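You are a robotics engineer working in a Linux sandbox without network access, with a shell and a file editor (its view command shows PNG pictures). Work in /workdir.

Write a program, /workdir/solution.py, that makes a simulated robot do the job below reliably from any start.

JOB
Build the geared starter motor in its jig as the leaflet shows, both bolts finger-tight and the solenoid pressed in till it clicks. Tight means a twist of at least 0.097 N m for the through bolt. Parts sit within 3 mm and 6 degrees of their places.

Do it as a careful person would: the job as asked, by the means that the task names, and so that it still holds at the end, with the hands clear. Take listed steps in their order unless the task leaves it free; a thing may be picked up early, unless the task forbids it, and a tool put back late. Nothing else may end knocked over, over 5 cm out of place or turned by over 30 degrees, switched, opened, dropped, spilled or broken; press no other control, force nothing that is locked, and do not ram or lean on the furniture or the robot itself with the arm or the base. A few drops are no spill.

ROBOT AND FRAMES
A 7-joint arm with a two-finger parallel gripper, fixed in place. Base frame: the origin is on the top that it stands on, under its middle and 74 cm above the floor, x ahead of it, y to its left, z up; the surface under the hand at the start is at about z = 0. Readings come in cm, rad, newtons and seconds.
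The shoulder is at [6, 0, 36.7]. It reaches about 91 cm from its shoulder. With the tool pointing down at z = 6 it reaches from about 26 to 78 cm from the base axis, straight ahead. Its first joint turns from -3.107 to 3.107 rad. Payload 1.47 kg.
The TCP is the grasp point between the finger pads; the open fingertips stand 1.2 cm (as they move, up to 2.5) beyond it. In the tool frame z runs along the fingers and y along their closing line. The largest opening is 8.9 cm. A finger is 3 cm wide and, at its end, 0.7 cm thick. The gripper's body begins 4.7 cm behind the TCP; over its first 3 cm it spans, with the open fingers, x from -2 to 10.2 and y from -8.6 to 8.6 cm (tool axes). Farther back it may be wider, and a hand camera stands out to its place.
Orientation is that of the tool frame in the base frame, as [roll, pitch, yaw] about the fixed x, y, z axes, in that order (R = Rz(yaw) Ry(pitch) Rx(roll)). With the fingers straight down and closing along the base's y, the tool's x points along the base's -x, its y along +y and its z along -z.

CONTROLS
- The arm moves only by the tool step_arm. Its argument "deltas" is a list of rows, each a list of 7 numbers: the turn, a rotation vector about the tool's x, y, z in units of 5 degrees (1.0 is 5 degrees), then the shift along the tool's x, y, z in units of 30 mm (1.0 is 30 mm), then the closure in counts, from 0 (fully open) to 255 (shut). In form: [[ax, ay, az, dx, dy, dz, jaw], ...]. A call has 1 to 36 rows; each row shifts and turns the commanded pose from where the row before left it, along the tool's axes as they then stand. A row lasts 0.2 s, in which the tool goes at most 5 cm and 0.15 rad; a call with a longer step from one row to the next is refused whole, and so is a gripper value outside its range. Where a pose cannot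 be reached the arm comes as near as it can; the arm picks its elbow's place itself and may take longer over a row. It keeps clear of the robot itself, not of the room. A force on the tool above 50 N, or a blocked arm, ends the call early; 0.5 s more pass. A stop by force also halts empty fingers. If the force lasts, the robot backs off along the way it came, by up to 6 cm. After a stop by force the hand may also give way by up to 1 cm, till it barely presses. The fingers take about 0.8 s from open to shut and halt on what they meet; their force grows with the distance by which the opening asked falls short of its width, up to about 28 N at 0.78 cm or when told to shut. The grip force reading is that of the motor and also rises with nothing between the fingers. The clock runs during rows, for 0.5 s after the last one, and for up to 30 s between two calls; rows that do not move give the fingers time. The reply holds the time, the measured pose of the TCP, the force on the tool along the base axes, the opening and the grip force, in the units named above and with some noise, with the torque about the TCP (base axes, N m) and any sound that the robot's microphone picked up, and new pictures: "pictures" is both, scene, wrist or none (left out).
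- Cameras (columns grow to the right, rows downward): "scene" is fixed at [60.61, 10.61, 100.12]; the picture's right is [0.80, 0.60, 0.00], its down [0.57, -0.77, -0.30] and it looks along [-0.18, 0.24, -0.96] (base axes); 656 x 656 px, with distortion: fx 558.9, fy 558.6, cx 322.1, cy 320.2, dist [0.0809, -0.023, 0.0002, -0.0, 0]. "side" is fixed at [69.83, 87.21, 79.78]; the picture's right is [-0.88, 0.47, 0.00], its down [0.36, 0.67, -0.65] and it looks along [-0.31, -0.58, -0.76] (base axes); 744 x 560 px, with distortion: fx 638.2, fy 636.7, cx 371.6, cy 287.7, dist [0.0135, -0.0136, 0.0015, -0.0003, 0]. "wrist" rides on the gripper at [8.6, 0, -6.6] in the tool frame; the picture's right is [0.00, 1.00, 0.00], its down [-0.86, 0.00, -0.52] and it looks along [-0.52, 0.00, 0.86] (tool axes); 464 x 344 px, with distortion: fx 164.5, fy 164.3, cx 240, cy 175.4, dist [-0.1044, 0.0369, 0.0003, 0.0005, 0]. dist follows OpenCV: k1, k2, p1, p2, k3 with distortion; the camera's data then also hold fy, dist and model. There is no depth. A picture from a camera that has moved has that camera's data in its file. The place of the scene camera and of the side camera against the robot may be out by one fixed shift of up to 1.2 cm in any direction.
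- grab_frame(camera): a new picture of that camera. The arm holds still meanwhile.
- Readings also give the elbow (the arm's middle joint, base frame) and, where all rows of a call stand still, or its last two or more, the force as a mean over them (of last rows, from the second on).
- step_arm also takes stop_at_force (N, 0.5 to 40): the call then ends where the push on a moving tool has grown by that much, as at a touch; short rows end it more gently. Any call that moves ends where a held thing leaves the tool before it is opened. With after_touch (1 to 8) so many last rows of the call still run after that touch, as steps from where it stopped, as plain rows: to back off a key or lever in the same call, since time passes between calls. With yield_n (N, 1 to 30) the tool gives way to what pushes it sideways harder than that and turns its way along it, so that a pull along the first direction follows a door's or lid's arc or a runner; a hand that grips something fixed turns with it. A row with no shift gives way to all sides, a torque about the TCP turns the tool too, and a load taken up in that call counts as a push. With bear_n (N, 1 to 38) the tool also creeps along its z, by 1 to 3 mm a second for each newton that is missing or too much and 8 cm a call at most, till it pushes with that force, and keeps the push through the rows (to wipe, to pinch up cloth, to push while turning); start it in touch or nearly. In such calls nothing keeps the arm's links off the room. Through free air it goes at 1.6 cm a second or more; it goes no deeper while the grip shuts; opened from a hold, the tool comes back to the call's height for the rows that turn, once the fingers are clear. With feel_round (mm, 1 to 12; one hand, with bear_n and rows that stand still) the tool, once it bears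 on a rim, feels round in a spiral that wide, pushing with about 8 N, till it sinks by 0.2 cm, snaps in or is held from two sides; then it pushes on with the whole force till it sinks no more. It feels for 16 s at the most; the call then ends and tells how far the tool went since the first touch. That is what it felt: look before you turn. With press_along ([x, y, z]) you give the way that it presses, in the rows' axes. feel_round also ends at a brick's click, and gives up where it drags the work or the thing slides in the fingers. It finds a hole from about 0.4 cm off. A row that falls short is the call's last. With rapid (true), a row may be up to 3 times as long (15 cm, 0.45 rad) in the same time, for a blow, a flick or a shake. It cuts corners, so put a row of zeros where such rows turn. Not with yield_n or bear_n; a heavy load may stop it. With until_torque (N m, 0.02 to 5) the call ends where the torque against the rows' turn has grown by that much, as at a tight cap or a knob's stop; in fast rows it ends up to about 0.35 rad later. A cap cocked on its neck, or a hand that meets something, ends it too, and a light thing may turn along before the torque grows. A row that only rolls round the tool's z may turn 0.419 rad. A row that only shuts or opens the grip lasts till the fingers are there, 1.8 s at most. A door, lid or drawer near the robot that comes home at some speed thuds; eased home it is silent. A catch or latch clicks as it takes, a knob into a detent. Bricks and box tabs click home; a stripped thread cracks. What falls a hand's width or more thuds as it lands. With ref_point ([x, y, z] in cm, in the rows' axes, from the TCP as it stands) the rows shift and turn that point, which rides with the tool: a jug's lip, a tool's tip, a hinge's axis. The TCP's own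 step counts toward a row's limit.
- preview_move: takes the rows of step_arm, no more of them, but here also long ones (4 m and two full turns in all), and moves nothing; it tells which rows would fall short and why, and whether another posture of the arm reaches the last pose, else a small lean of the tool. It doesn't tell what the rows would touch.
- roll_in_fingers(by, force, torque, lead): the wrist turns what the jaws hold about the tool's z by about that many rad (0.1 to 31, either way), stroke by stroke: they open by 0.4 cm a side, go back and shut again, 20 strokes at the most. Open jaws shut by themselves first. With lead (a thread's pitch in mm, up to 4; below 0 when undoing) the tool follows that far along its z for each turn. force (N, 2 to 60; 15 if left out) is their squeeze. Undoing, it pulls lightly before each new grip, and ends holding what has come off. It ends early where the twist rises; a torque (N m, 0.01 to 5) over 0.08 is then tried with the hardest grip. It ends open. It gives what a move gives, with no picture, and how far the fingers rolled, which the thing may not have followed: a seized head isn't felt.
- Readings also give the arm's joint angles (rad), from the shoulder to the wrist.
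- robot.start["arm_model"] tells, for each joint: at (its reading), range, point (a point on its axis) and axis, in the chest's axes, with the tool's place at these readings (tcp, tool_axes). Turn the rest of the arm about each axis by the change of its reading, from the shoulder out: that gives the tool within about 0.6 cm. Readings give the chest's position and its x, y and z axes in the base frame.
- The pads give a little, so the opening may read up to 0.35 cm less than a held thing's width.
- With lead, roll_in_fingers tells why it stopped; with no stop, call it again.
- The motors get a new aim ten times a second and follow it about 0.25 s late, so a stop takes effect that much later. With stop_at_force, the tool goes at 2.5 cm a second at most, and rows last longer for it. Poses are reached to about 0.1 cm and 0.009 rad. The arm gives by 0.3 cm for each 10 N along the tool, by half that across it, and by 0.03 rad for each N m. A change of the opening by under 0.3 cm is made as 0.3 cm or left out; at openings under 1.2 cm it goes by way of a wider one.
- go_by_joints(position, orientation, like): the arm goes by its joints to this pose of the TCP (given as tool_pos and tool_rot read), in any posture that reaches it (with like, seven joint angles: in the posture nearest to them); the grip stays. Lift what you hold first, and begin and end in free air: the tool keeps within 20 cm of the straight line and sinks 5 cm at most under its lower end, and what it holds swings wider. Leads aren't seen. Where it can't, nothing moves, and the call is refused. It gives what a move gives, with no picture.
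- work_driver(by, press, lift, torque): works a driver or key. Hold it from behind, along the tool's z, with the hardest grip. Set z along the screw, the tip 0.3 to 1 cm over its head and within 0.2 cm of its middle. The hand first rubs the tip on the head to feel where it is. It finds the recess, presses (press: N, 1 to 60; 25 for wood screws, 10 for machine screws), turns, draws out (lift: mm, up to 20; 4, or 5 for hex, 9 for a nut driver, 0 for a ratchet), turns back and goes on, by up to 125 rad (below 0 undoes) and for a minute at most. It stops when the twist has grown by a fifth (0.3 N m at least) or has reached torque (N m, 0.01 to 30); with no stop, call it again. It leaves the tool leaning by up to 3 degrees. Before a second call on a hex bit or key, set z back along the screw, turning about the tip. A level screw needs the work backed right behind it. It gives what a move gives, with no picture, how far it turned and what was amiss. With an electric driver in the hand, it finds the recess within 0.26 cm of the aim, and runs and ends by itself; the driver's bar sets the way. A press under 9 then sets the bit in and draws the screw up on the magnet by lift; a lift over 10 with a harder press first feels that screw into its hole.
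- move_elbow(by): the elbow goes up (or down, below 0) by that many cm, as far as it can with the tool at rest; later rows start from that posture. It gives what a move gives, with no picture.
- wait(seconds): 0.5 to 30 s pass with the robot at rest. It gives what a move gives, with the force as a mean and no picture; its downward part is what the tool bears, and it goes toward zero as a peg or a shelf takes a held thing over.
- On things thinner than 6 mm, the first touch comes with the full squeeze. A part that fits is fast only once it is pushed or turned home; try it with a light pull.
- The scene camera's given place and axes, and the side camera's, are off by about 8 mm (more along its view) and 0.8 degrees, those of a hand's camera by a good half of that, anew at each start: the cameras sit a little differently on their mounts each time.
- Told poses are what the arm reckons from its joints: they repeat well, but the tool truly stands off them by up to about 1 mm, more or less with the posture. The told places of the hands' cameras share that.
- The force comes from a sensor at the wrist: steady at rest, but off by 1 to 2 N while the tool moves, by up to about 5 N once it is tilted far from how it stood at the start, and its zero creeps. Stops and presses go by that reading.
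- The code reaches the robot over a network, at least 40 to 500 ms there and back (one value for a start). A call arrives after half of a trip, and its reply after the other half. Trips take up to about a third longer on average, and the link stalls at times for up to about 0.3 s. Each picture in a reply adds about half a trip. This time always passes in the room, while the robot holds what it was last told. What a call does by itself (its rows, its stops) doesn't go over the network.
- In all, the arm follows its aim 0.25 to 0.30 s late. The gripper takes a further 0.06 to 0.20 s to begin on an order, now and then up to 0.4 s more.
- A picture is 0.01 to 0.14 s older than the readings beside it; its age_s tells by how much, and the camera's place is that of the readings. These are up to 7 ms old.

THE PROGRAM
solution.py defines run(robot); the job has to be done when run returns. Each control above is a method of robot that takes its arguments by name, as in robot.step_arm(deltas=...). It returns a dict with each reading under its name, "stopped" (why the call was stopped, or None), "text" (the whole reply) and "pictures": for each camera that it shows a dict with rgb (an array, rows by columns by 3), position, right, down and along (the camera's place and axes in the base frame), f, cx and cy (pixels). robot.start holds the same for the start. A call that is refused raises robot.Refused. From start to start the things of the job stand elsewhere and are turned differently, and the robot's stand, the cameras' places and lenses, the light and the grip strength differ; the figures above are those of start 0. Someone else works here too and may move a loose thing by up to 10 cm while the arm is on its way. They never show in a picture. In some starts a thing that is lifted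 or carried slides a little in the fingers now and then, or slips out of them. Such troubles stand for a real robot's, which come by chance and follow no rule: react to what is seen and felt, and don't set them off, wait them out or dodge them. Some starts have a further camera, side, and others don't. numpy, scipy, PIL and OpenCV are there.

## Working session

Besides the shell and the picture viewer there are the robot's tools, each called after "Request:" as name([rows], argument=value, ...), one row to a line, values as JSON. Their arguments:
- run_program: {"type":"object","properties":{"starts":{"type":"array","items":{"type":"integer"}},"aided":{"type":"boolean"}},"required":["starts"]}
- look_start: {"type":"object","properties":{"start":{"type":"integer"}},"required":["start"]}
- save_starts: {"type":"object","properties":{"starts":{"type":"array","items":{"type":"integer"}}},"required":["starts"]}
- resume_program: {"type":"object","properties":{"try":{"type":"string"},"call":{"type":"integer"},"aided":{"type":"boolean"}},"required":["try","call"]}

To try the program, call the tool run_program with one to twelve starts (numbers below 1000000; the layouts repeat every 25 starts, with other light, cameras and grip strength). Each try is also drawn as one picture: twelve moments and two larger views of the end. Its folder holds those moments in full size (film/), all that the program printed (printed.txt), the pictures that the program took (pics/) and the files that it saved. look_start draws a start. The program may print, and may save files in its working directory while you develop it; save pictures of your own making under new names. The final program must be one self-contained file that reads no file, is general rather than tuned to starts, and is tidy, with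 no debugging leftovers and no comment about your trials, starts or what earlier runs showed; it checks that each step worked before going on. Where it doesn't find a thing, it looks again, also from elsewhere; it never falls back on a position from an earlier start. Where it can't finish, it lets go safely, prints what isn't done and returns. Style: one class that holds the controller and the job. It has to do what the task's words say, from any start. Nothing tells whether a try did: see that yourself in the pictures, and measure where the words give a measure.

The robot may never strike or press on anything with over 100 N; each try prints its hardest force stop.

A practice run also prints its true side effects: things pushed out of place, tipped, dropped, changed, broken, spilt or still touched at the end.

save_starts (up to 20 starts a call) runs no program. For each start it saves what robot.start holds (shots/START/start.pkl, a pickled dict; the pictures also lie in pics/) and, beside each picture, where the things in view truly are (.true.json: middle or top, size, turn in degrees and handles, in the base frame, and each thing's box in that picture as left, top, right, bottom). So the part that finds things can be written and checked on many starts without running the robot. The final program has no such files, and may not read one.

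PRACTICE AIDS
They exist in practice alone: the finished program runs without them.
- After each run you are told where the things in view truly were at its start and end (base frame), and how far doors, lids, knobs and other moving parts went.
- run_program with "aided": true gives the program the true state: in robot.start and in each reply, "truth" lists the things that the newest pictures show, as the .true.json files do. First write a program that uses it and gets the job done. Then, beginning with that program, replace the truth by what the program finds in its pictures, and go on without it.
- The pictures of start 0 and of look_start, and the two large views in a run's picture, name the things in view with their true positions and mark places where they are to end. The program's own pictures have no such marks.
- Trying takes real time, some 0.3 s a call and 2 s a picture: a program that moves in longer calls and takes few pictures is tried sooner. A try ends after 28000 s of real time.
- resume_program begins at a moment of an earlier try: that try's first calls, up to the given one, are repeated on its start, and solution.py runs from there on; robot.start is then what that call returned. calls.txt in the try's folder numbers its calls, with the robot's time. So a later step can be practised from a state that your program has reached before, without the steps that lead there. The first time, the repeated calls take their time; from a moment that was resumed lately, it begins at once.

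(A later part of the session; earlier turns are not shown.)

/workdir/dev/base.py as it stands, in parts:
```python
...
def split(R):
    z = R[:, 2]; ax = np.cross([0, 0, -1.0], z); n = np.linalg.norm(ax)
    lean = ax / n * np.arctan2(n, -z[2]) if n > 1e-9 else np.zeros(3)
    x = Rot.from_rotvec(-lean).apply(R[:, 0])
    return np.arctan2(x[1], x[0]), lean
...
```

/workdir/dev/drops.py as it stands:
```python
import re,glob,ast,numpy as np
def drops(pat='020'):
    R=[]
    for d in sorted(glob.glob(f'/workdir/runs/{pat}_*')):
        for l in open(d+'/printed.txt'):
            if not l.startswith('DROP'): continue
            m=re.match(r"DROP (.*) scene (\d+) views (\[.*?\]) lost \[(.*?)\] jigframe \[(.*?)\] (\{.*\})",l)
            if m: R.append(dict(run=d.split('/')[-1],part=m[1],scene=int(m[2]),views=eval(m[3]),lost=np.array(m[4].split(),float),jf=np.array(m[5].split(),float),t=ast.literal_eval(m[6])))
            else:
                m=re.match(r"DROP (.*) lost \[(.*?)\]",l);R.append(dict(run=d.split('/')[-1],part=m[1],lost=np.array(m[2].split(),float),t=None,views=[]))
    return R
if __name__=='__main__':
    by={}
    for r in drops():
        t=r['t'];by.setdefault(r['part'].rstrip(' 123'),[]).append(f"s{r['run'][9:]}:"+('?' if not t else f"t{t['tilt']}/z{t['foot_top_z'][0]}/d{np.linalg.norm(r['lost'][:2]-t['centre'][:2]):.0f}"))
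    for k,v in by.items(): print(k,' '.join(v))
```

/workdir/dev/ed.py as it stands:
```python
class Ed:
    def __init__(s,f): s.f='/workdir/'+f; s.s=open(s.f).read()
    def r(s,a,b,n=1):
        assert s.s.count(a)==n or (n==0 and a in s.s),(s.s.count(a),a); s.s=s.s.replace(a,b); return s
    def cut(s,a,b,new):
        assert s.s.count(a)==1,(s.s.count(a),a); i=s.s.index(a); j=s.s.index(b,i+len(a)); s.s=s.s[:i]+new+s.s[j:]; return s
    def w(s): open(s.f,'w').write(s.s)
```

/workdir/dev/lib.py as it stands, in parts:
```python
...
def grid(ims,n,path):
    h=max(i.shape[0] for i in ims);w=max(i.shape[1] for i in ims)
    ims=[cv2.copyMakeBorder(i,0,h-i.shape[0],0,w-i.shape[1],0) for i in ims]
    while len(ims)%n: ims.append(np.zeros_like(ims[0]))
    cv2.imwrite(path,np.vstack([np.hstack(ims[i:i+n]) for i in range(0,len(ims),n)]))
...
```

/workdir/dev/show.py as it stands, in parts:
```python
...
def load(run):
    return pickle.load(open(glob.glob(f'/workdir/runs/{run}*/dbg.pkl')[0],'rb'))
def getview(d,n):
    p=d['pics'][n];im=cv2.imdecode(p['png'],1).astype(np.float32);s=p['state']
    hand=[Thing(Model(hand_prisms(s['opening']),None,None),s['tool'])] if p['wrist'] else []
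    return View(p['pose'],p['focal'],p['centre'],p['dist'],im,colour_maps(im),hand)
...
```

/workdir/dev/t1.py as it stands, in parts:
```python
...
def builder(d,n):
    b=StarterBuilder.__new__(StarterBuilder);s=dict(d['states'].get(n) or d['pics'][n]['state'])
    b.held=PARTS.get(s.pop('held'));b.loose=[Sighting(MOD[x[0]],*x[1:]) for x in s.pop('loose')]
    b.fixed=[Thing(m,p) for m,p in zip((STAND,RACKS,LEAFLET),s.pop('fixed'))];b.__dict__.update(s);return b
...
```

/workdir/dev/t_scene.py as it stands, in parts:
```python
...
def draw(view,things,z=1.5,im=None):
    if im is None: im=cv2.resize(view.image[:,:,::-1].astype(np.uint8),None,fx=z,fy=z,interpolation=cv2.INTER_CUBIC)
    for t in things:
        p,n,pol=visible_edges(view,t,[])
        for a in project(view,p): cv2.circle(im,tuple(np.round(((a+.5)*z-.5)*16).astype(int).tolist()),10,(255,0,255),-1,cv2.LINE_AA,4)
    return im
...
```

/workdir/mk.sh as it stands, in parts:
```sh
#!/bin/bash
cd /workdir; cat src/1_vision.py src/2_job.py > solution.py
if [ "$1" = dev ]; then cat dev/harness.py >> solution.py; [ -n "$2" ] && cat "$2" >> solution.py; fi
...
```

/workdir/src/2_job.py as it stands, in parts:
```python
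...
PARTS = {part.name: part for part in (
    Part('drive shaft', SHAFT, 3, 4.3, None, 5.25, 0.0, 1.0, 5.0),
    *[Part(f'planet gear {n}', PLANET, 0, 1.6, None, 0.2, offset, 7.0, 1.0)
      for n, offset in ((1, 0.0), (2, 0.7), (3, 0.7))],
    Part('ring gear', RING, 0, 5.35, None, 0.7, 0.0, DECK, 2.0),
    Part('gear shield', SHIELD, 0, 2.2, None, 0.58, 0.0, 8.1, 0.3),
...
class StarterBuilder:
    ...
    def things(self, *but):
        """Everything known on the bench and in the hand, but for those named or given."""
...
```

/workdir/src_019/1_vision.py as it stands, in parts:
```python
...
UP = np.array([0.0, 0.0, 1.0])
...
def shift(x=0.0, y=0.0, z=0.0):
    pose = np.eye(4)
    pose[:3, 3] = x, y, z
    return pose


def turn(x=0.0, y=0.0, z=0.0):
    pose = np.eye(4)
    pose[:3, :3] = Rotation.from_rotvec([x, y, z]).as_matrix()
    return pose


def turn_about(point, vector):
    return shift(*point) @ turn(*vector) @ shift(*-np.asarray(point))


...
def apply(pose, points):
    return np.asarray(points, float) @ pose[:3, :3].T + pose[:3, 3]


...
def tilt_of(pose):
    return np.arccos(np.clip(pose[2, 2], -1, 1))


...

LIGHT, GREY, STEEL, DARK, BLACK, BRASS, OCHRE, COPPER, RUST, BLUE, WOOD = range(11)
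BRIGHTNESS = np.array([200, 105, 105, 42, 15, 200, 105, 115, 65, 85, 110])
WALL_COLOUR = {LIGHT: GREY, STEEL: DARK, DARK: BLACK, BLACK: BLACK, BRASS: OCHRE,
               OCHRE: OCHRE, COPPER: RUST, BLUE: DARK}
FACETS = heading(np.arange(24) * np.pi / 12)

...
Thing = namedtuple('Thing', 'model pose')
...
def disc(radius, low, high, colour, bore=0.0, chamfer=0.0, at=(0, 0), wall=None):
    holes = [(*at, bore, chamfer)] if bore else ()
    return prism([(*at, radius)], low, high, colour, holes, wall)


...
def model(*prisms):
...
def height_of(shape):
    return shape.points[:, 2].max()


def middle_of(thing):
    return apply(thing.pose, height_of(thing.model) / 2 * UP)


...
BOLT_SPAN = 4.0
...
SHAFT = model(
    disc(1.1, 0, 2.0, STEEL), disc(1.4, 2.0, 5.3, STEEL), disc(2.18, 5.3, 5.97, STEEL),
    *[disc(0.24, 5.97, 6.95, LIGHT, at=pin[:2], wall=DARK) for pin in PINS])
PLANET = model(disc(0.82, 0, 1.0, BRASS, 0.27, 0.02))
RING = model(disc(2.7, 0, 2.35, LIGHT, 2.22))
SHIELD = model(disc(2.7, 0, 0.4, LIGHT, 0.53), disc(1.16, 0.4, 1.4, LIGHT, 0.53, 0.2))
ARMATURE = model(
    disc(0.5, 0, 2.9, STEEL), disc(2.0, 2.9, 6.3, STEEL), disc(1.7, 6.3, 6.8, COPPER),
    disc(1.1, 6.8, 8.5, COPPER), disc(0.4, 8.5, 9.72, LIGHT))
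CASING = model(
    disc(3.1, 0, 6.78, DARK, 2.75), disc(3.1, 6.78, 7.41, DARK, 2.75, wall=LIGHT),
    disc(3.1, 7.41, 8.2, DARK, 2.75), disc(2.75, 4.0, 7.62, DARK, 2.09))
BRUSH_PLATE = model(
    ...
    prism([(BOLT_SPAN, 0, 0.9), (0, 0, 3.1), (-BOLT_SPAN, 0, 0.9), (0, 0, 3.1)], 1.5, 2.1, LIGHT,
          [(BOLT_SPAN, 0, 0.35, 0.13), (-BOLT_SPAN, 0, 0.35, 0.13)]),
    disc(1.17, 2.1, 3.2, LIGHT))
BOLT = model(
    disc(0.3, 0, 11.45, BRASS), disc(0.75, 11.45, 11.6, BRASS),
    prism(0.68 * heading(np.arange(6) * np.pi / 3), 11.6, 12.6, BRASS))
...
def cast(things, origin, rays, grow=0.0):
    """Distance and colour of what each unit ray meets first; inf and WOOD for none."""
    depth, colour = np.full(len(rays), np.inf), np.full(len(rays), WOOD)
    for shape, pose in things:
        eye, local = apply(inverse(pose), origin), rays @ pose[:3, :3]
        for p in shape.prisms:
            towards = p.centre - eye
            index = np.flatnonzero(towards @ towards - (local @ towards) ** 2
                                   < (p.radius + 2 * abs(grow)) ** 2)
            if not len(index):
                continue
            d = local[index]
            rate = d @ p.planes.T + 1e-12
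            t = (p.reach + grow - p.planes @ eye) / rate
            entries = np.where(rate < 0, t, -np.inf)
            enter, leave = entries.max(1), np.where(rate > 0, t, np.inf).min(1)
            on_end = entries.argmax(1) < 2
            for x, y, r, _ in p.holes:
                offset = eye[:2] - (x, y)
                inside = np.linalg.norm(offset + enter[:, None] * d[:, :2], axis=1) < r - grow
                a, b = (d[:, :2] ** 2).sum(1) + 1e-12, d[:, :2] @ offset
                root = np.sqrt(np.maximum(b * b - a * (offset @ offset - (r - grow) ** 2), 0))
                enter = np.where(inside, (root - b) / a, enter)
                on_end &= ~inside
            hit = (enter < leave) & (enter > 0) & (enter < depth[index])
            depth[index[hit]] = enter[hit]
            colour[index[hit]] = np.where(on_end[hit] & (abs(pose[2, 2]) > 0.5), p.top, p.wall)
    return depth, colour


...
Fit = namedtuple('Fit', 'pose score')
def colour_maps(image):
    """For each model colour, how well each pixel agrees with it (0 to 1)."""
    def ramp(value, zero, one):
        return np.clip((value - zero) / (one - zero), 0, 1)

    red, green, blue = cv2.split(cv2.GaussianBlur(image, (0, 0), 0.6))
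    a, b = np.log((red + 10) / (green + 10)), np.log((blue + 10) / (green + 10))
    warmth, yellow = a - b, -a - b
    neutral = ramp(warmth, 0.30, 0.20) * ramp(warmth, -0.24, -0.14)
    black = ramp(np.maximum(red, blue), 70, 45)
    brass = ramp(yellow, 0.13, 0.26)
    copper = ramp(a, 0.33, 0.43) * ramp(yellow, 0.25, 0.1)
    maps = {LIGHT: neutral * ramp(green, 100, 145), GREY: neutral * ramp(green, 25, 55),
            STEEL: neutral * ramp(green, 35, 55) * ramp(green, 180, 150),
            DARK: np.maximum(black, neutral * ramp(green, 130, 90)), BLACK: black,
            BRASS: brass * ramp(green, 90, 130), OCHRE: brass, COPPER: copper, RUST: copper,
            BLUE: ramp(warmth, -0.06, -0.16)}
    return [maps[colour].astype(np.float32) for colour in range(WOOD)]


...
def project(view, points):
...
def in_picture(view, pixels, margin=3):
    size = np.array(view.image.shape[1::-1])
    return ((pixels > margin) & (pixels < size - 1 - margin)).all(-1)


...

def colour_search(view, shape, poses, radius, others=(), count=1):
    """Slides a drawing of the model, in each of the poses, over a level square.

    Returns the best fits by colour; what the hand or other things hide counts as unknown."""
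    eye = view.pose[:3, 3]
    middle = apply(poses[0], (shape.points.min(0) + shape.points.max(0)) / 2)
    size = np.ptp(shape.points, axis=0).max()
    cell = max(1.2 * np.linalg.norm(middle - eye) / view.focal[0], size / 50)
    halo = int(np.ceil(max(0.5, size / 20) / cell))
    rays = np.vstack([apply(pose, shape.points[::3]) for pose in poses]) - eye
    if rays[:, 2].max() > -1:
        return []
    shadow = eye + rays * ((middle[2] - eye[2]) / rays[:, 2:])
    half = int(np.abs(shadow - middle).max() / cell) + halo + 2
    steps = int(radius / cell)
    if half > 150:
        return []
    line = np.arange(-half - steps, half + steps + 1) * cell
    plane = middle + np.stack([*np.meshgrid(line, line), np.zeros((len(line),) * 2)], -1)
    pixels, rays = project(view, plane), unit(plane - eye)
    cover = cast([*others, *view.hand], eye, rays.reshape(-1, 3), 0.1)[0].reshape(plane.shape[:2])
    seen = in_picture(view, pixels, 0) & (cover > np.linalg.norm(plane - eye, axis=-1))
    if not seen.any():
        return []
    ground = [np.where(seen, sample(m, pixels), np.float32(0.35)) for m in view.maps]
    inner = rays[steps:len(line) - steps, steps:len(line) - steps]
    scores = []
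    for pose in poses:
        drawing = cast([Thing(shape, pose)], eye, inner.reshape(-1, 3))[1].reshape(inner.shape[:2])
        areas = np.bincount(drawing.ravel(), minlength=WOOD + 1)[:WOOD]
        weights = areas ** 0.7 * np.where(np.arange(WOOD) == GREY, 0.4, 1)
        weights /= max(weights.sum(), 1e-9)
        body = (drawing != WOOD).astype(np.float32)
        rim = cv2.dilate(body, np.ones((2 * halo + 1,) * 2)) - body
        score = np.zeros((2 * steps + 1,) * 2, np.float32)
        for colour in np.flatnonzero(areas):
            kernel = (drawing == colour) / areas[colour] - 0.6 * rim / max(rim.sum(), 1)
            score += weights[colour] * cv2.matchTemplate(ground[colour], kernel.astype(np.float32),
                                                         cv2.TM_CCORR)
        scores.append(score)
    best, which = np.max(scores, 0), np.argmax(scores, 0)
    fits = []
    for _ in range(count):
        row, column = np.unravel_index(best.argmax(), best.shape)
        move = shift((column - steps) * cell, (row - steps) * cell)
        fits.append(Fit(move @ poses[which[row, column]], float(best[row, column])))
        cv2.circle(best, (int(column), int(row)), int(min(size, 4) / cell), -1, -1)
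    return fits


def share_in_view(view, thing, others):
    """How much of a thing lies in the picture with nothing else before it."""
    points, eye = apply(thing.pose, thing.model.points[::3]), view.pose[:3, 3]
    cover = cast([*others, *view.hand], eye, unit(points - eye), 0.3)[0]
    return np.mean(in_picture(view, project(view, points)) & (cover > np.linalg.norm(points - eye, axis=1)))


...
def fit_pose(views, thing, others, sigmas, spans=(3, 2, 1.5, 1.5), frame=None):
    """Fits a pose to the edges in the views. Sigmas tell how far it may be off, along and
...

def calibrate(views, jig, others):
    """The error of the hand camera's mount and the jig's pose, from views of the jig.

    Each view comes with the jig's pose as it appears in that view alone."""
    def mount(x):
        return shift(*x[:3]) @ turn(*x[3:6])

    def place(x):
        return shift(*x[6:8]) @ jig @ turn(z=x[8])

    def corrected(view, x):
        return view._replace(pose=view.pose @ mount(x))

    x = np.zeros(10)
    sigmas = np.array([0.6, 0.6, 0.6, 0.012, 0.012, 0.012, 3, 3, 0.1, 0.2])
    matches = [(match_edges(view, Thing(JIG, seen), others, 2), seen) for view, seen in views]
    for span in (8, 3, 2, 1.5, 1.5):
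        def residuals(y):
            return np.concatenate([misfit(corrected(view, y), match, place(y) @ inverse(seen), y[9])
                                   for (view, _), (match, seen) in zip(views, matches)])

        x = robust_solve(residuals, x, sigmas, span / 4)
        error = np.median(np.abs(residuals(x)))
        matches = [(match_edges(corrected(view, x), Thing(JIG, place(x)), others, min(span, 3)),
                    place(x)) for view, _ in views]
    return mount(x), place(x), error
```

View /workdir/dev/a.png

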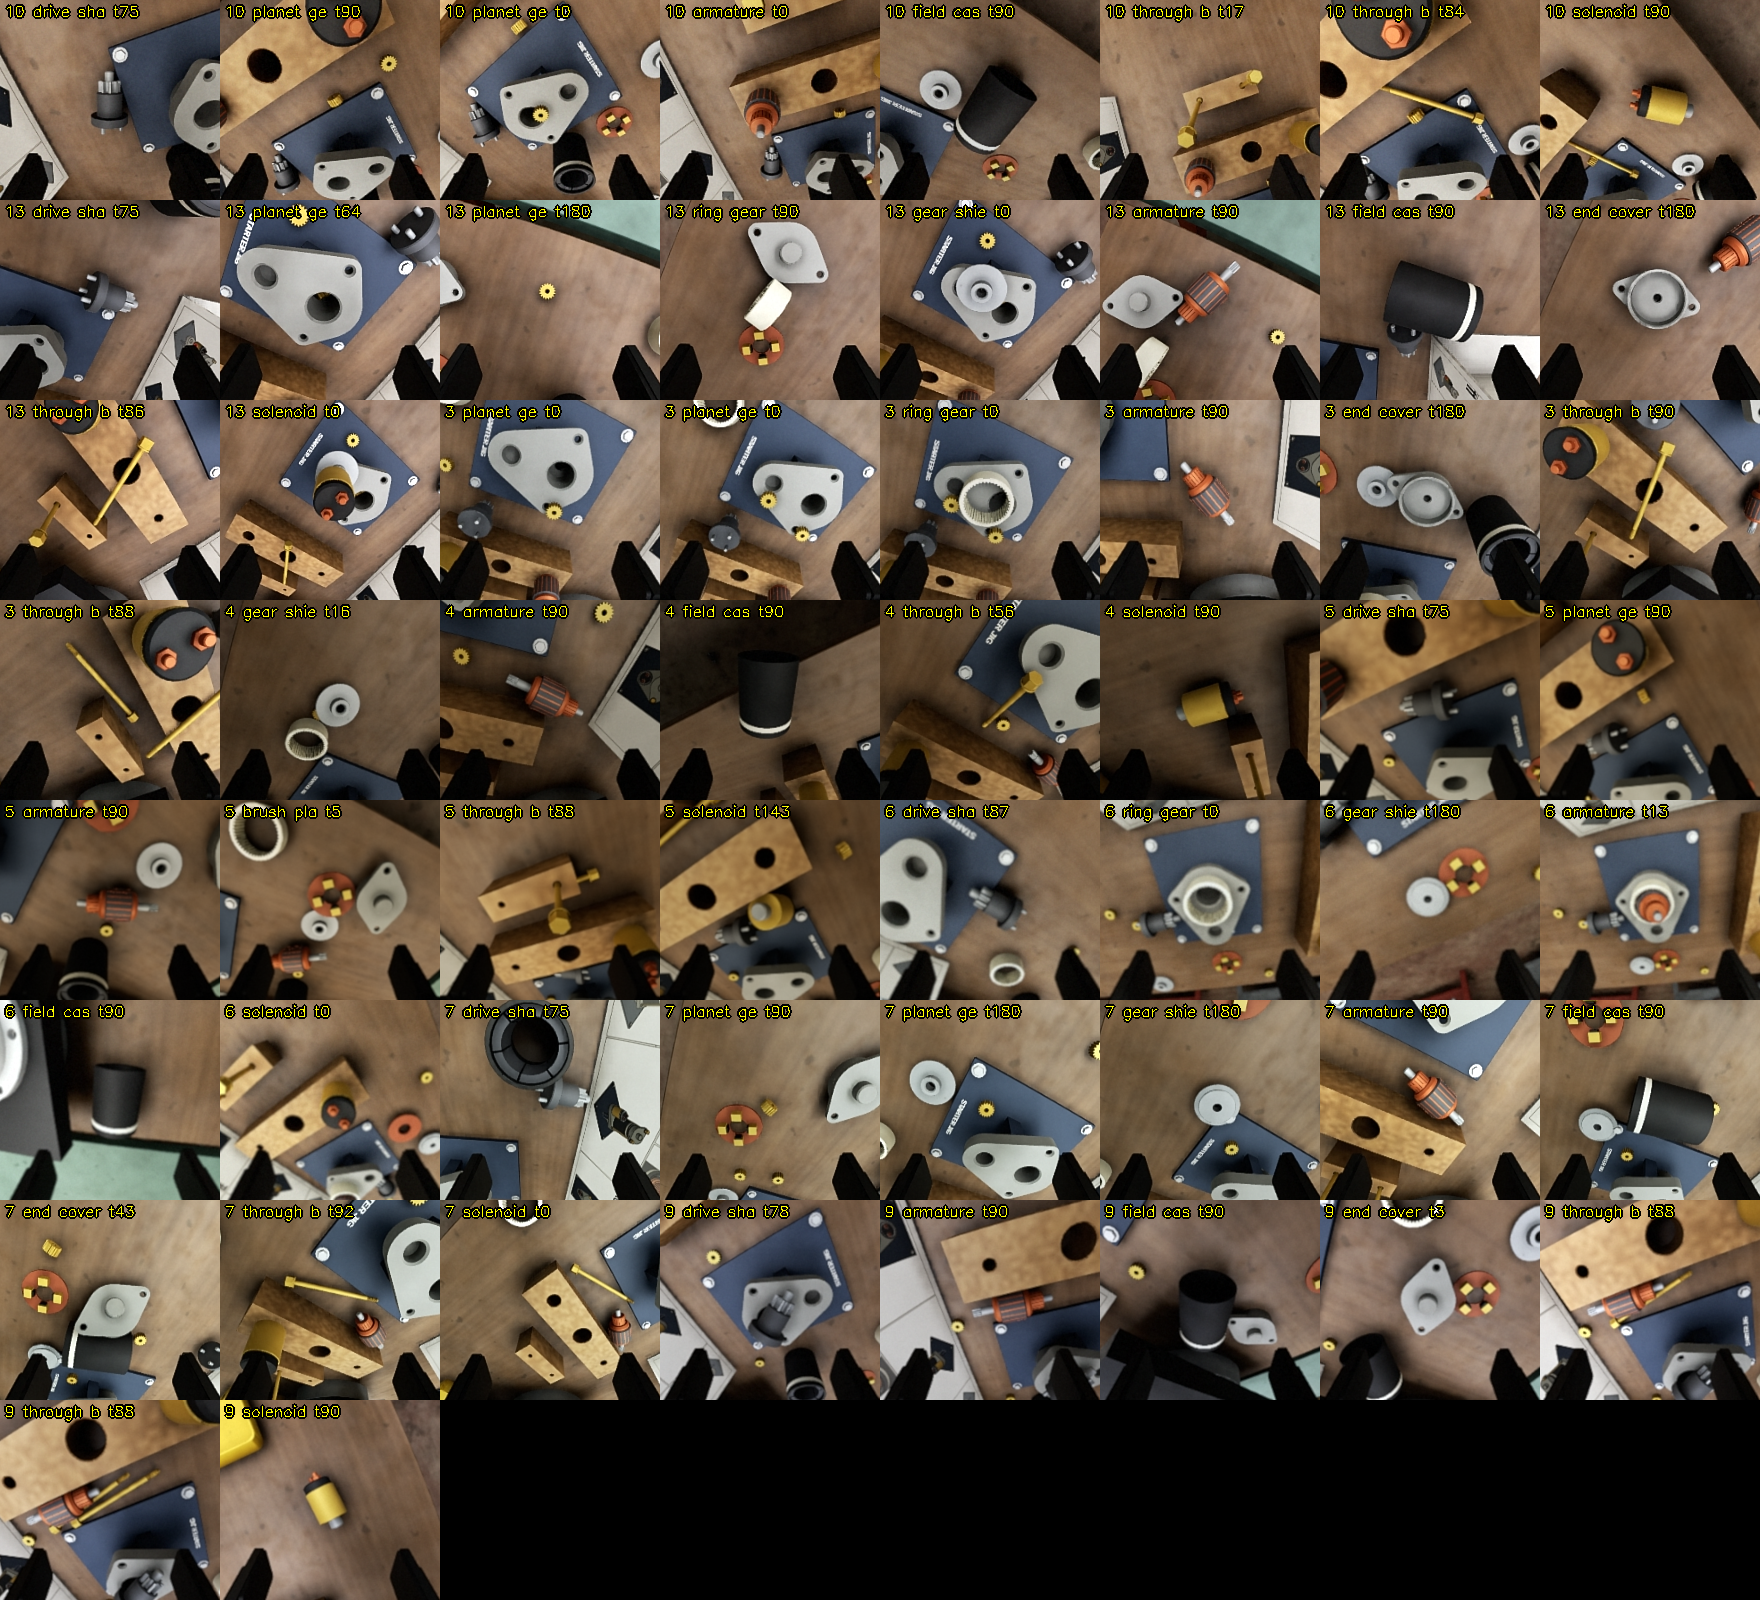

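```bash
cd /workdir/dev
cat > m2.py <<'E'
from show import *
from drops import drops
ims=[]
for s,p,k in ((10,'drive',1),(13,'drive',0),(3,'arma',1),(13,'arma',0),(9,'sole',1),(13,'end',1),(7,'gear',1),(13,'ring',1),(13,'field',0),(13,'field',2)):
    r=[r for r in drops() if r['run']==f'020_start{s}' and r['part'].startswith(p)][0]
    v=getview(load(r['run']),r['views'][k]);x,y=project(v,np.array(r['t']['centre'])).astype(int);h=60 if p=='field' else 42
    im=cv2.resize(v.image[y-h:y+h,x-h:x+h,::-1].astype(np.uint8),(320,320),interpolation=cv2.INTER_CUBIC);ims.append(im)
grid(ims,5,'a.png')
E
python3 m2.py; python3 -c "
from drops import *
for r in drops()[:9]: print(r['t'])"
```

```text
{'name': 'drive shaft', 'centre': [36.9, 14.5, 1.7], 'size': [4.4, 4.4, 7.0], 'yaw': -55.0, 'tilt': 75, 'foot_top_z': [-2.1, 5.5]}
{'name': 'planet gear', 'centre': [51.5, 9.1, 0.8], 'size': [1.6, 1.6, 1.0], 'yaw': 133.0, 'tilt': 90, 'foot_top_z': [-0.2, 1.8]}
{'name': 'planet gear', 'centre': [42.9, 5.2, 6.5], 'size': [1.6, 1.6, 1.0], 'yaw': -58.0, 'tilt': 0, 'foot_top_z': [6.0, 7.0]}
{'name': 'planet gear', 'centre': [42.4, -13.7, 0.5], 'size': [1.6, 1.6, 1.0], 'yaw': -6.0, 'tilt': 0, 'foot_top_z': [0.0, 1.0]}
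{'name': 'ring gear', 'centre': [32.6, -26.8, 1.2], 'size': [5.4, 5.4, 2.4], 'yaw': -103.0, 'tilt': 0, 'foot_top_z': [0.0, 2.4]}
{'name': 'gear shield', 'centre': [49.1, -6.5, 0.7], 'size': [5.4, 5.4, 1.4], 'yaw': -117.0, 'tilt': 0, 'foot_top_z': [0.0, 1.4]}
{'name': 'armature', 'centre': [50.0, 22.1, 7.6], 'size': [4.0, 4.0, 9.8], 'yaw': 40.0, 'tilt': 0, 'foot_top_z': [2.7, 12.5]}
{'name': 'field casing', 'centre': [45.9, -12.5, 3.1], 'size': [6.2, 6.2, 8.2], 'yaw': -138.0, 'tilt': 90, 'foot_top_z': [-0.6, 6.8]}
{'name': 'brush plate', 'centre': [35.6, -6.8, 0.7], 'size': [6.2, 6.2, 1.3], 'yaw': -68.0, 'tilt': 0, 'foot_top_z': [0.0, 1.3]}
```

View /workdir/dev/a.png

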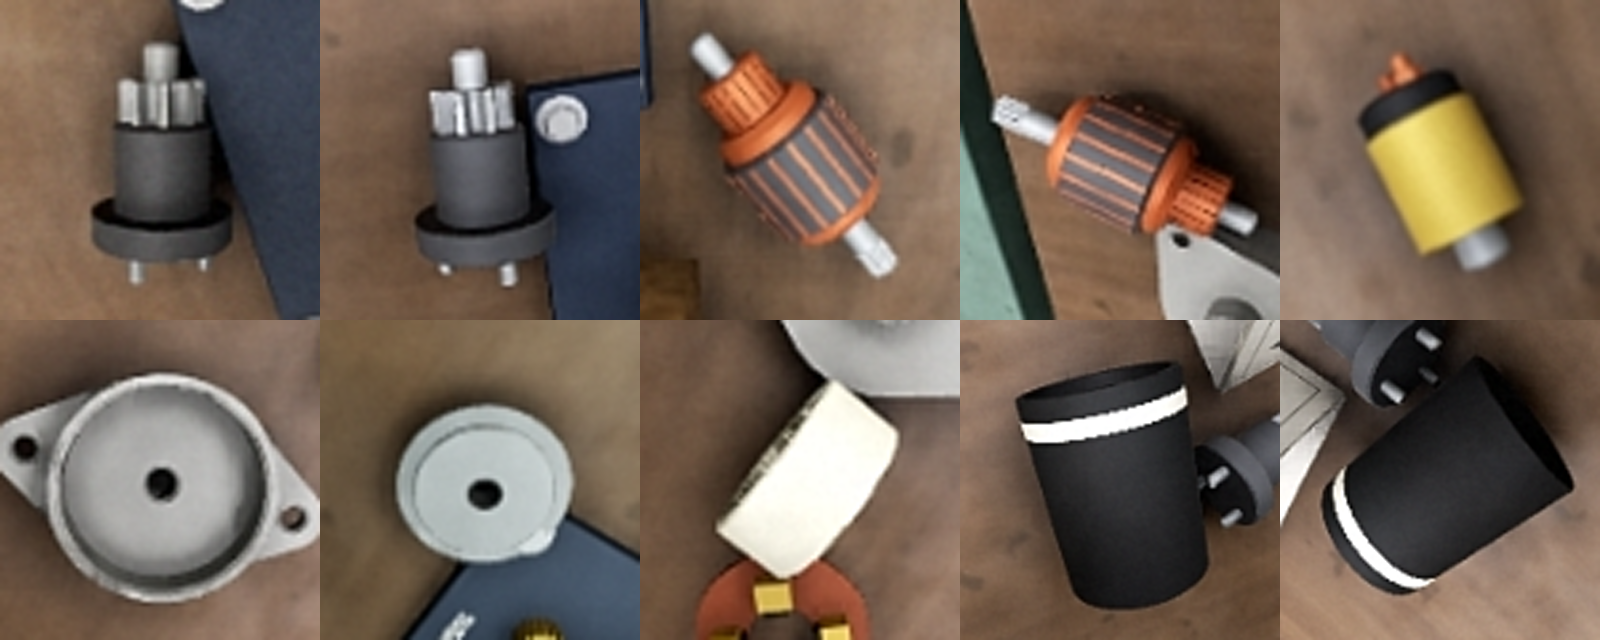

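```bash
cd /workdir/dev && cat > m3.py <<'E'
from show import *
from drops import drops
ims=[]
for s in (5,10,4):
    d=load(f'020_start{s}');ks=[k for k in d['pics'] if not d['pics'][k]['wrist']]
    r=[r for r in drops() if r['run']==f'020_start{s}' and r['part'].startswith('through') and r['t']][-1]
    a=getview(d,ks[1]).image;b=getview(d,r['scene']).image
    print(s,ks[:4],np.median(b/(a+1),axis=(0,1)))
    L=lambda x:np.log(cv2.GaussianBlur(x,(0,0),1)+30)
    df=L(a)-L(b);df=np.abs(df-np.median(df,axis=(0,1))).max(-1);print(np.percentile(df,[50,90,95]))
    ims+=[cv2.resize(b[:,:,::-1].astype(np.uint8),(440,440)),cv2.resize(cv2.cvtColor(np.clip(df*1000,0,255).astype(np.uint8),cv2.COLOR_GRAY2BGR),(440,440))]
grid(ims[0::2]+ims[1::2],3,'a.png')
def yel(im):
    r,g,b=cv2.split(cv2.GaussianBlur(im,(0,0),.6));return -np.log((r+10)/(g+10))-np.log((b+10)/(g+10))
for r in drops():
    if r['part'].startswith('through') and r['views']:
        d=load(r['run']);o=[]
        for k in r['views']:
            v=getview(d,k);y=yel(v.image);x0,y0=project(v,np.array(r['t']['centre'])).round().astype(int)
            J=d['pics'][k]['state']['jig'];p=project(v,apply(J,[(x,yy,5.6) for x in (14.5,19.5) for yy in (-6,-3,0,2)]));p=p[in_picture(v,p)].astype(int)
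            o+=[round(float(y[y0-1:y0+2,x0-1:x0+2].max()),2),round(float(np.median(y[p[:,1],p[:,0]])),2) if len(p) else None]
        print(r['run'],o)
E
python3 m3.py
```

```text
5 [2, 6, 25, 37] [0.99 0.99 0.99]
[0.01 0.03 0.11]
10 [2, 7, 26, 38] [0.99 0.99 0.99]
[0.02 0.32 0.65]
4 [2, 7, 26, 30] [0.99 0.99 0.99]
[0.01 0.04 0.17]
020_start10 [0.91, 0.15, 0.77, 0.15, 0.67, 0.18]
020_start10 [0.52, 0.16, 0.66, 0.15, 0.56, 0.21]
020_start13 [0.5, 0.14, 0.54, 0.11, 0.55, 0.11]
020_start3 [0.55, 0.18, 0.54, 0.17, 0.58, 0.13]
020_start3 [0.53, 0.15, 0.51, 0.12, 0.56, 0.1]
020_start4 [0.6, 0.24, 0.82, 0.17, 0.67, 0.18]
020_start4 [0.72, 0.21, 0.96, 0.17, 0.85, 0.16]
020_start5 [0.64, 0.22, 0.26, 0.21, 0.63, 0.26]
020_start7 [0.6, 0.26, 0.6, 0.21, 0.65, 0.2]
020_start9 [0.45, 0.12, 0.28, 0.11, 0.25, 0.15]
020_start9 [0.45, 0.12, 0.5, 0.1, 0.55, 0.16]
```

View /workdir/dev/a.png

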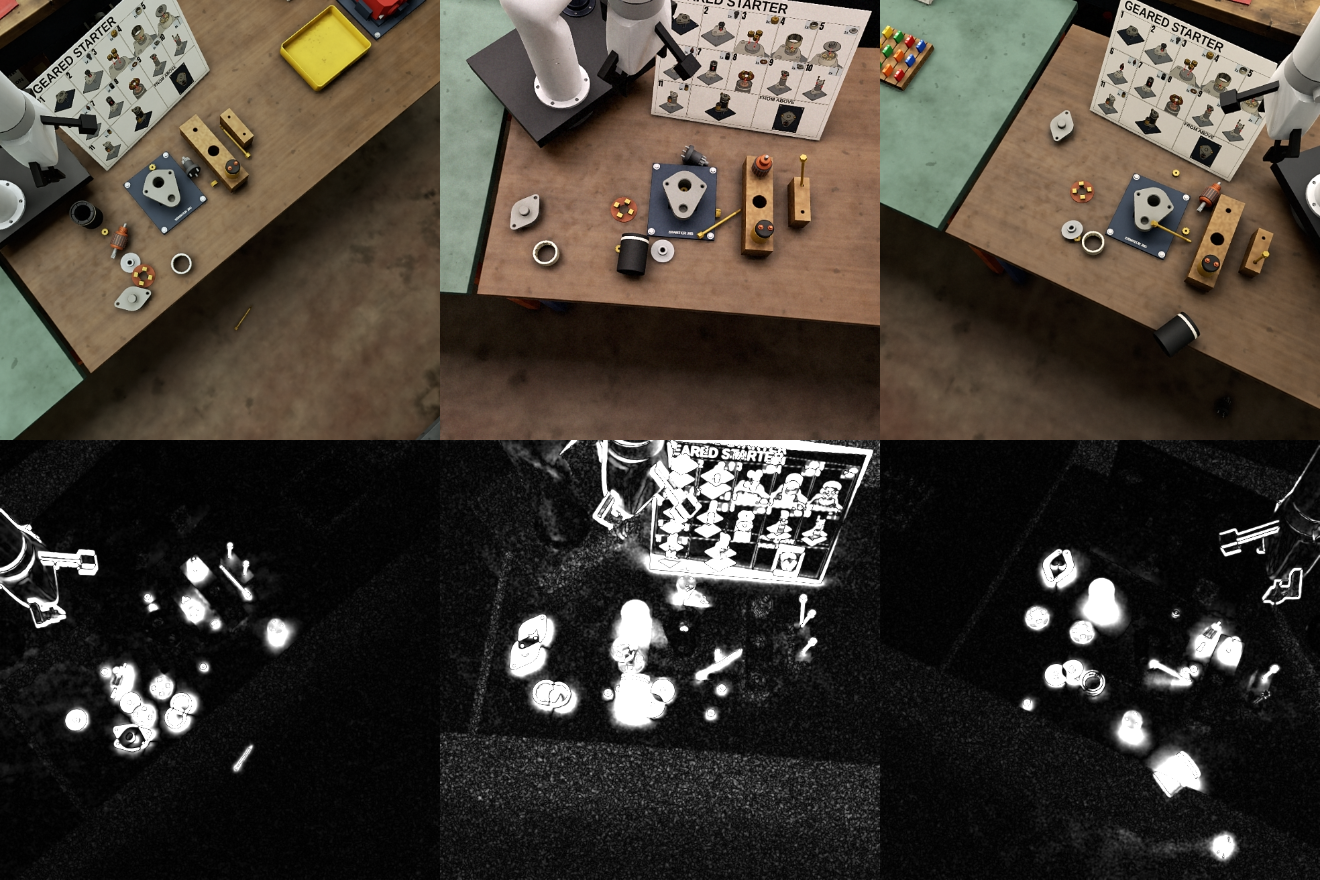

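```bash
cd /workdir/dev && cat > m4.py <<'E'
from show import *
for f in sorted(glob.glob('/workdir/runs/0[12][09]_*')):
    if not os.path.exists(f+'/dbg.pkl') or '010_' in f: continue
    d=pickle.load(open(f+'/dbg.pkl','rb'));last=None;o=[]
    for k,p in d['pics'].items():
        for t in p['truth'] or []:
            if t['name']=='leaflet':
                if last is None or np.abs(np.subtract(t['centre'],last)).max()>0.05: o.append((kl if last else 0,k,t['centre'][:2],t['yaw']))
                last=t['centre'];kl=k
    if len(o)>1: print(f[-11:],o)
d=load('020_start10');L=lambda x:np.log(cv2.GaussianBlur(x,(0,0),1)+30);ks=[k for k in d['pics'] if not d['pics'][k]['wrist']]
print([(b,round(float(np.abs(L(getview(d,a).image)-L(getview(d,b).image))[50:180,450:580].mean()),2)) for a,b in zip(ks,ks[1:])])
E
python3 m4.py; grep -B3 "TROUBLE" ../runs/020_start10/printed.txt | cut -c1-220
```

```text
020_start10 [(0, 7, [32.0, 33.0], 44.0), (32, 38, [30.6, 35.2], 39.0)]
020_start13 [(0, 2, [39.6, -2.2], -169.0), (156, 163, [39.5, -2.4], -170.0)]
/020_start7 [(0, 7, [32.4, -41.5], 134.0), (32, 38, [32.3, -41.5], 134.0)]
[(7, 0.07), (26, 0.01), (38, 0.24), (57, 0.01), (76, 0.01), (95, 0.01), (115, 0.02), (134, 0.01), (156, 0.01), (177, 0.01), (198, 0.02), (226, 0.01), (255, 0.01), (275, 0.01)]
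  #209 t461.4 step delt=17 stop=5 p [18.99, -20.51, 4.76] F [0.1, 0.8, -0.2] Tz 0.01 w 3.88 0.1 e 64
  #210 t462.2 step delt=1 pict=wrist p [18.98, -20.49, 4.76] F [0.3, 0.8, -0.1] Tz 0.0 w 3.88 0.0 e 64
    fit end cover 0.07 [ 18.97 -20.4    0.02   0.     0.   107.56] d [-0.02  0.09  0.02] truth [21.8, -24.6, 1.6] foot 0.0 yaw -72.0 tilt 0
!! TROUBLE in pick : the end cover is not between the fingers
```

```bash
cd /workdir && PYTHONPATH=dev python3 - <<'E'
from ed import Ed
e=Ed('src/1_vision.py')
e.r('''LIGHT, GREY, STEEL, DARK, BLACK, BRASS, OCHRE, COPPER, RUST, BLUE, WOOD = range(11)
BRIGHTNESS = np.array([200, 105, 105, 42, 15, 200, 105, 115, 65, 85, 110])
WALL_COLOUR = {LIGHT: GREY, STEEL: DARK, DARK: BLACK, BLACK: BLACK, BRASS: OCHRE,
               OCHRE: OCHRE, COPPER: RUST, BLUE: DARK}
''','''LIGHT, GREY, STEEL, DARK, BLACK, BRASS, OCHRE, GOLD, COPPER, RUST, BLUE, WOOD = range(12)
BRIGHTNESS = np.array([200, 105, 105, 42, 15, 200, 105, 120, 115, 65, 85, 110])
WALL_COLOUR = {LIGHT: GREY, GREY: GREY, STEEL: DARK, DARK: BLACK, BLACK: BLACK, BRASS: OCHRE,
               OCHRE: OCHRE, GOLD: GOLD, COPPER: RUST, BLUE: DARK}
''')
e.r('''    disc(1.1, 0, 2.0, STEEL), disc(1.4, 2.0, 5.3, STEEL), disc(2.18, 5.3, 5.97, STEEL),
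''','''    disc(0.5, 0, 1.0, LIGHT), disc(1.2, 1.0, 2.4, GREY), disc(1.44, 2.4, 5.2, STEEL),
    disc(2.18, 5.2, 5.97, STEEL),
''')
e.r("PLANET = model(disc(0.82, 0, 1.0, BRASS, 0.27, 0.02))","PLANET = model(disc(0.82, 0, 1.0, BRASS, 0.27, 0.02))")
e.r("SHIELD = model(disc(2.7, 0, 0.4, LIGHT, 0.53), disc(1.16, 0.4, 1.4, LIGHT, 0.53, 0.2))",
"SHIELD = model(disc(2.2, 0, 0.16, LIGHT, 0.53, 0.06), disc(2.7, 0.16, 0.4, LIGHT, 0.53),\n               disc(1.16, 0.4, 1.4, LIGHT, 0.53, 0.2))")
e.r('''    disc(0.5, 0, 2.9, STEEL), disc(2.0, 2.9, 6.3, STEEL), disc(1.7, 6.3, 6.8, COPPER),
    disc(1.1, 6.8, 8.5, COPPER), disc(0.4, 8.5, 9.72, LIGHT))''','''    disc(0.47, 0, 2.4, LIGHT), disc(1.6, 2.4, 2.9, COPPER), disc(2.0, 2.9, 6.3, STEEL),
    disc(1.7, 6.3, 6.8, COPPER), disc(1.1, 6.8, 8.5, COPPER), disc(0.4, 8.5, 9.72, LIGHT))''')
e.r("disc(3.1, 6.78, 7.41, DARK, 2.75, wall=LIGHT)","disc(3.1, 6.78, 7.41, LIGHT, 2.75, wall=LIGHT)")
e.r("disc(2.75, 4.0, 7.62, DARK, 2.09)","disc(2.76, 4.0, 7.62, DARK, 2.09)")
e.r("(-BOLT_SPAN, 0, 0.35, 0.13)]),","(-BOLT_SPAN, 0, 0.35, 0.13), (0, 0, 0.44, 0.06)]),")
e.r('''    disc(0.3, 0, 11.45, BRASS), disc(0.75''','''    disc(0.3, 0, 11.45, GOLD), disc(0.75''')
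e.r('''            on_end = entries.argmax(1) < 2
''','''            lit = (p.planes @ pose[2, :3])[entries.argmax(1)] > 0.6
''')
e.r("on_end &= ~inside","lit &= ~inside")
e.r("np.where(on_end[hit] & (abs(pose[2, 2]) > 0.5), p.top, p.wall)","np.where(lit[hit], p.top, p.wall)")
e.r("OCHRE: brass, COPPER: copper, RUST: copper,\n            BLUE: ramp(warmth, -0.06, -0.16)}","OCHRE: brass, GOLD: ramp(yellow, 0.16, 0.48),\n            COPPER: copper, RUST: copper, BLUE: ramp(warmth, -0.06, -0.16)}")
e.cut('def colour_search(','    size = np.ptp','''def colour_scores(view, shape, poses, radius, others):
    """Slides a drawing of the model, in each of the poses, over a level square.

    Returns the scores by pose, row and column, and the step between the rows and the columns.
    What the hand or other things hide counts as unknown."""
    eye, nothing = view.pose[:3, 3], (np.zeros((len(poses), 1, 1), np.float32), 1.0)
    middle = apply(poses[0], (shape.points.min(0) + shape.points.max(0)) / 2)
''')
e.r('''    if rays[:, 2].max() > -1:
        return []''','''    if rays[:, 2].max() > -1:
        return nothing''')
e.r('''    if half > 150:
        return []''','''    if half > 150:
        return nothing''')
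e.r('''    if not seen.any():
        return []''','''    if not seen.any():
        return nothing''')
e.r('''        scores.append(score)
    best, which = np.max(scores, 0), np.argmax(scores, 0)
''','''        scores.append(score)
    return np.array(scores), cell


def colour_search(view, shape, poses, radius, others=(), count=1):
    """The best fits by colour, out of the poses and their level shifts."""
    scores, cell = colour_scores(view, shape, poses, radius, others)
    best, which = scores.max(0), scores.argmax(0)
    steps, size = len(best) // 2, np.ptp(shape.points, axis=0).max()
''')
e.r('''def share_in_view(''','''def colour_locate(views, shape, poses, radius, others):
    """Shifts poses with a common middle in space to where they fit all views best by colour.
    Returns the fits, the best first."""
    middle, line = middle_of(Thing(shape, poses[0])), np.linspace(-radius, radius, 21)
    moves = np.stack(np.meshgrid(line, line, line), -1).reshape(-1, 3)
    lowest = np.array([apply(pose, shape.points)[:, 2].min() for pose in poses])
    total = np.minimum(lowest[:, None] + moves[:, 2] + 0.4, 0).astype(np.float32) / 10
    for view in views:
        scores, cell = colour_scores(view, shape, poses, 1.6 * radius, others)
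        sight = middle - view.pose[:3, 3]
        level = (sight + moves) * sight[2] / (sight + moves)[:, 2:] - sight
        steps = scores.shape[1] // 2
        column, row = np.clip(np.round(level[:, :2] / cell).astype(int), -steps, steps).T + steps
        total += scores[:, row, column] / len(views)
    fits = [Fit(shift(*moves[row.argmax()]) @ pose, float(row.max())) for pose, row in zip(poses, total)]
    return sorted(fits, key=lambda fit: -fit.score)


def stances(shape, middle, tilts, step, spins=(0.0,)):
    """Poses of a model round its middle, tilted by the given angles towards all sides."""
    poses = []
    for tilt in tilts:
        count = max(round(2 * np.pi * np.sin(tilt) / step), 1)
        poses += [shift(*middle) @ turn(z=2 * np.pi * i / count) @ turn(y=tilt) @ turn(z=spin)
                  @ shift(z=-height_of(shape) / 2) for i in range(count) for spin in spins]
    return poses


def share_in_view(''')
e.r('''def calibrate(views''','''def find_any_way_up(views, shape, period, point, others):
    """The pose of a part near a point, however it lies, from views from several sides."""
    def near(fit, step):
        middle = middle_of(Thing(shape, fit.pose))
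        turns = itertools.product((0, -step, step), (0, -step, step), (0, -step, step)[:3 if period else 1])
        poses = [turn_about(middle, fit.pose[:3, :3] @ vector) @ fit.pose for vector in turns]
        return colour_locate(views, shape, poses, 0.8, others)[0]

    step = min(2.5 / height_of(shape), 0.4)
    rough = max((colour_locate(views, shape, stances(shape, point + up * UP, (0, 1.0, 1.6, np.pi), step),
                               3.0, others)[0] for up in (-3, 0, 3, 6) if point[2] + up > 0),
                key=lambda fit: fit.score)
    poses = stances(shape, middle_of(Thing(shape, rough.pose)),
                    np.linspace(0, np.pi, 2 * round(np.pi / 2 / step) + 1), step,
                    np.arange(0, max(period, 0.1), 0.53))
    leads, best = [], Fit(rough.pose, 0.0)
    for fit in colour_locate(views, shape, poses, 2.0, others):
        if len(leads) < 5 and all(fit.pose[:3, 2] @ lead.pose[:3, 2] < 0.85 for lead in leads):
            leads.append(fit)
    for lead in leads:
        for share in (0.5, 0.3, 0.15):
            lead = near(lead, share * step)
        fit = fit_pose(views, Thing(shape, lead.pose), others, [0.4, 0.4, 0.4, 0.2, 0.2, 0.2],
                       (4, 3, 3, 2, 1.5, 1.5))
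        if DEBUG: print('   ', round(np.degrees(tilt_of(fit.pose))), round(lead.score, 2), round(fit.score, 2))
        if fit.score * lead.score > best.score:
            best = Fit(fit.pose, fit.score * lead.score); LAST[:] = lead.score, fit.score
    return best
DEBUG = 0; LAST = []


def calibrate(views''')
e.r("import re\n","import itertools\nimport re\n")
e.w()
E
cd dev; cat > t_any.py <<'E'
from t1 import *
from drops import drops
cv2.setNumThreads(1)
from multiprocessing import Pool
def job(r):
    d=load(r['run']);vs=[getview(d,k) for k in r['views']];b=builder(d,r['views'][0]);P=PARTS[r['part']];c=np.array(r['t']['centre'])
    rng=np.random.default_rng(r['views'][0]);p=c+rng.normal(0,.7,3);p[2]=max(p[2],.4);t=time.time()
    b.loose=[s for s in b.loose if np.linalg.norm(middle_of(s)-c)>1]
    f=find_any_way_up(vs,P.model,2*np.pi/P.folds if P.folds else 0,p,b.things())
    return r,f,list(LAST),np.linalg.norm(middle_of(Thing(P.model,f.pose))-c),np.degrees(tilt_of(f.pose)),time.time()-t
if __name__=='__main__':
    R=[r for r in drops() if len(r['views'])>1 and (len(sys.argv)<2 or any(a in r['part'] for a in sys.argv[1:]))]
    out=Pool(2).map(job,R,1);pickle.dump([(r,tuple(f),*x) for r,f,*x in out],open('any.pkl','wb'));by={}
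    for r,f,l,e,t,dt in out:
        tt=r['t']['tilt'];de=abs(t-tt)
        if r['part'][:4] in('plan','ring'): de=min(de,abs(180-t-tt))
        by.setdefault(r['part'].rstrip(' 123'),[dt]).append(f"{r['run'][9:]}:t{tt}"+(f" {e:.2f}/{de:.0f}" if e<.25 and de<6 else f" BAD{e:.1f}/{t:.0f}")+(f" c{l[0]*100:.0f}e{l[1]*100:.0f}|" if l else ''))
    for k,v in by.items(): print(k,f'{v[0]:.0f}s',*v[1:])
E
OMP_NUM_THREADS=1 OPENBLAS_NUM_THREADS=1 timeout 570 python3 t_any.py
```

```text
drive shaft 11s 10:t75 0.15/1 c78e63| 13:t75 0.16/0 c81e65| 3:t0 0.11/1 c82e87| 5:t75 0.11/1 c70e51| 6:t87 0.12/0 c81e55| 7:t75 BAD0.3/75 c69e61| 9:t78 0.17/2 c54e54|
planet gear 1s 10:t90 0.12/3 c90e92| 10:t0 0.10/3 c90e99| 10:t0 0.07/4 c92e98| 13:t0 0.12/1 c91e95| 13:t64 0.20/5 c25e86| 13:t180 0.13/4 c91e99| 3:t0 0.06/4 c93e95| 3:t0 0.05/2 c92e97| 3:t0 0.07/3 c92e100| 4:t0 0.07/2 c87e100| 4:t0 0.08/2 c86e100| 4:t0 0.12/2 c84e100| 5:t90 0.10/4 c72e94| 5:t0 0.02/0 c88e100| 5:t0 0.09/2 c85e98| 6:t0 0.02/2 c90e99| 6:t0 0.05/5 c91e100| 7:t90 0.11/4 c90e92| 7:t180 0.08/2 c80e96|
ring gear 2s 10:t0 0.09/0 c77e99| 13:t90 0.16/1 c84e92| 3:t0 BAD4.2/59 c30e39| 4:t0 0.15/0 c68e97| 5:t0 0.09/0 c68e99| 6:t0 BAD4.0/112 c24e37| 7:t0 0.13/0 c87e98| 9:t0 0.07/0 c86e99|
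gear shield 2s 10:t0 0.05/0 c93e96| 13:t0 0.13/1 c64e85| 3:t0 0.03/1 c90e97| 4:t16 0.13/0 c87e89| 5:t0 0.13/1 c92e91| 6:t180 0.12/2 c92e91| 7:t180 0.09/1 c78e94|
armature 9s 10:t0 0.11/0 c66e87| 13:t90 BAD0.3/87 c43e64| 3:t90 0.12/1 c55e62| 4:t90 0.13/1 c38e54| 5:t90 0.08/2 c40e53| 6:t13 0.12/1 c59e74| 7:t90 0.10/1 c43e63| 9:t90 0.04/2 c45e53|
field casing 8s 10:t90 0.07/0 c88e94| 13:t90 0.09/0 c82e91| 3:t0 0.06/0 c83e92| 4:t90 0.13/1 c71e90| 6:t90 0.06/0 c69e78| 7:t90 0.11/0 c84e93| 9:t90 0.09/0 c69e84|
brush plate 9s 10:t0 0.12/0 c86e94| 13:t0 0.18/0 c85e96| 3:t0 0.15/0 c85e91| 4:t0 0.19/0 c84e88| 5:t5 0.07/0 c77e83| 6:t0 BAD3.2/180 c85e92| 7:t0 0.15/1 c85e92| 9:t0 0.11/0 c83e92|
through bolt 7s 10:t17 0.05/1 c75e79| 10:t84 0.08/0 c81e86| 13:t86 0.17/0 c85e89| 3:t90 0.06/0 c55e84| 3:t88 0.04/0 c74e88| 4:t56 0.12/0 c55e82| 4:t0 0.06/0 c63e77| 5:t88 0.11/0 c59e88| 7:t92 0.07/1 c77e82| 9:t88 0.05/0 c64e76| 9:t88 0.09/0 c63e79|
solenoid 22s 10:t90 0.06/0 c82e62| 13:t0 0.15/0 c81e86| 4:t90 0.10/0 c72e58| 5:t143 0.09/0 c57e72| 6:t0 0.09/1 c73e70| 7:t0 BAD5.5/101 c21e26| 9:t90 0.12/2 c79e64|
end cover 10s 13:t180 0.18/1 c77e85| 3:t180 0.11/1 c75e84| 4:t0 0.13/0 c55e91| 5:t0 0.08/1 c82e96| 6:t0 BAD10.9/73 c55e6| 7:t43 0.17/0 c87e88| 9:t3 0.13/0 c91e93|
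```

```bash
cd /workdir/dev && cat > m5.py <<'E'
from t1 import *
ims=[];A=pickle.load(open('any.pkl','rb'))
for s,p,k in ((10,'drive',1),(13,'drive',1),(3,'arma',1),(13,'arma',0),(7,'arma',2),(9,'sole',1),(10,'sole',1),(7,'gear',1)):
    r,f,*_=[a for a in A if a[0]['run']==f'020_start{s}' and a[0]['part'].startswith(p)][0]
    v=getview(load(r['run']),r['views'][k]);x,y=project(v,np.array(r['t']['centre'])).astype(int);h=44;Z=4
    im=draw(v,[Thing(PARTS[r['part']].model,f[0])],Z);ims.append(np.ascontiguousarray(im[(y-h)*Z:(y+h)*Z,(x-h)*Z:(x+h)*Z]))
grid(ims,4,'a.png')
E
python3 m5.py
```

```text
(no output)
```

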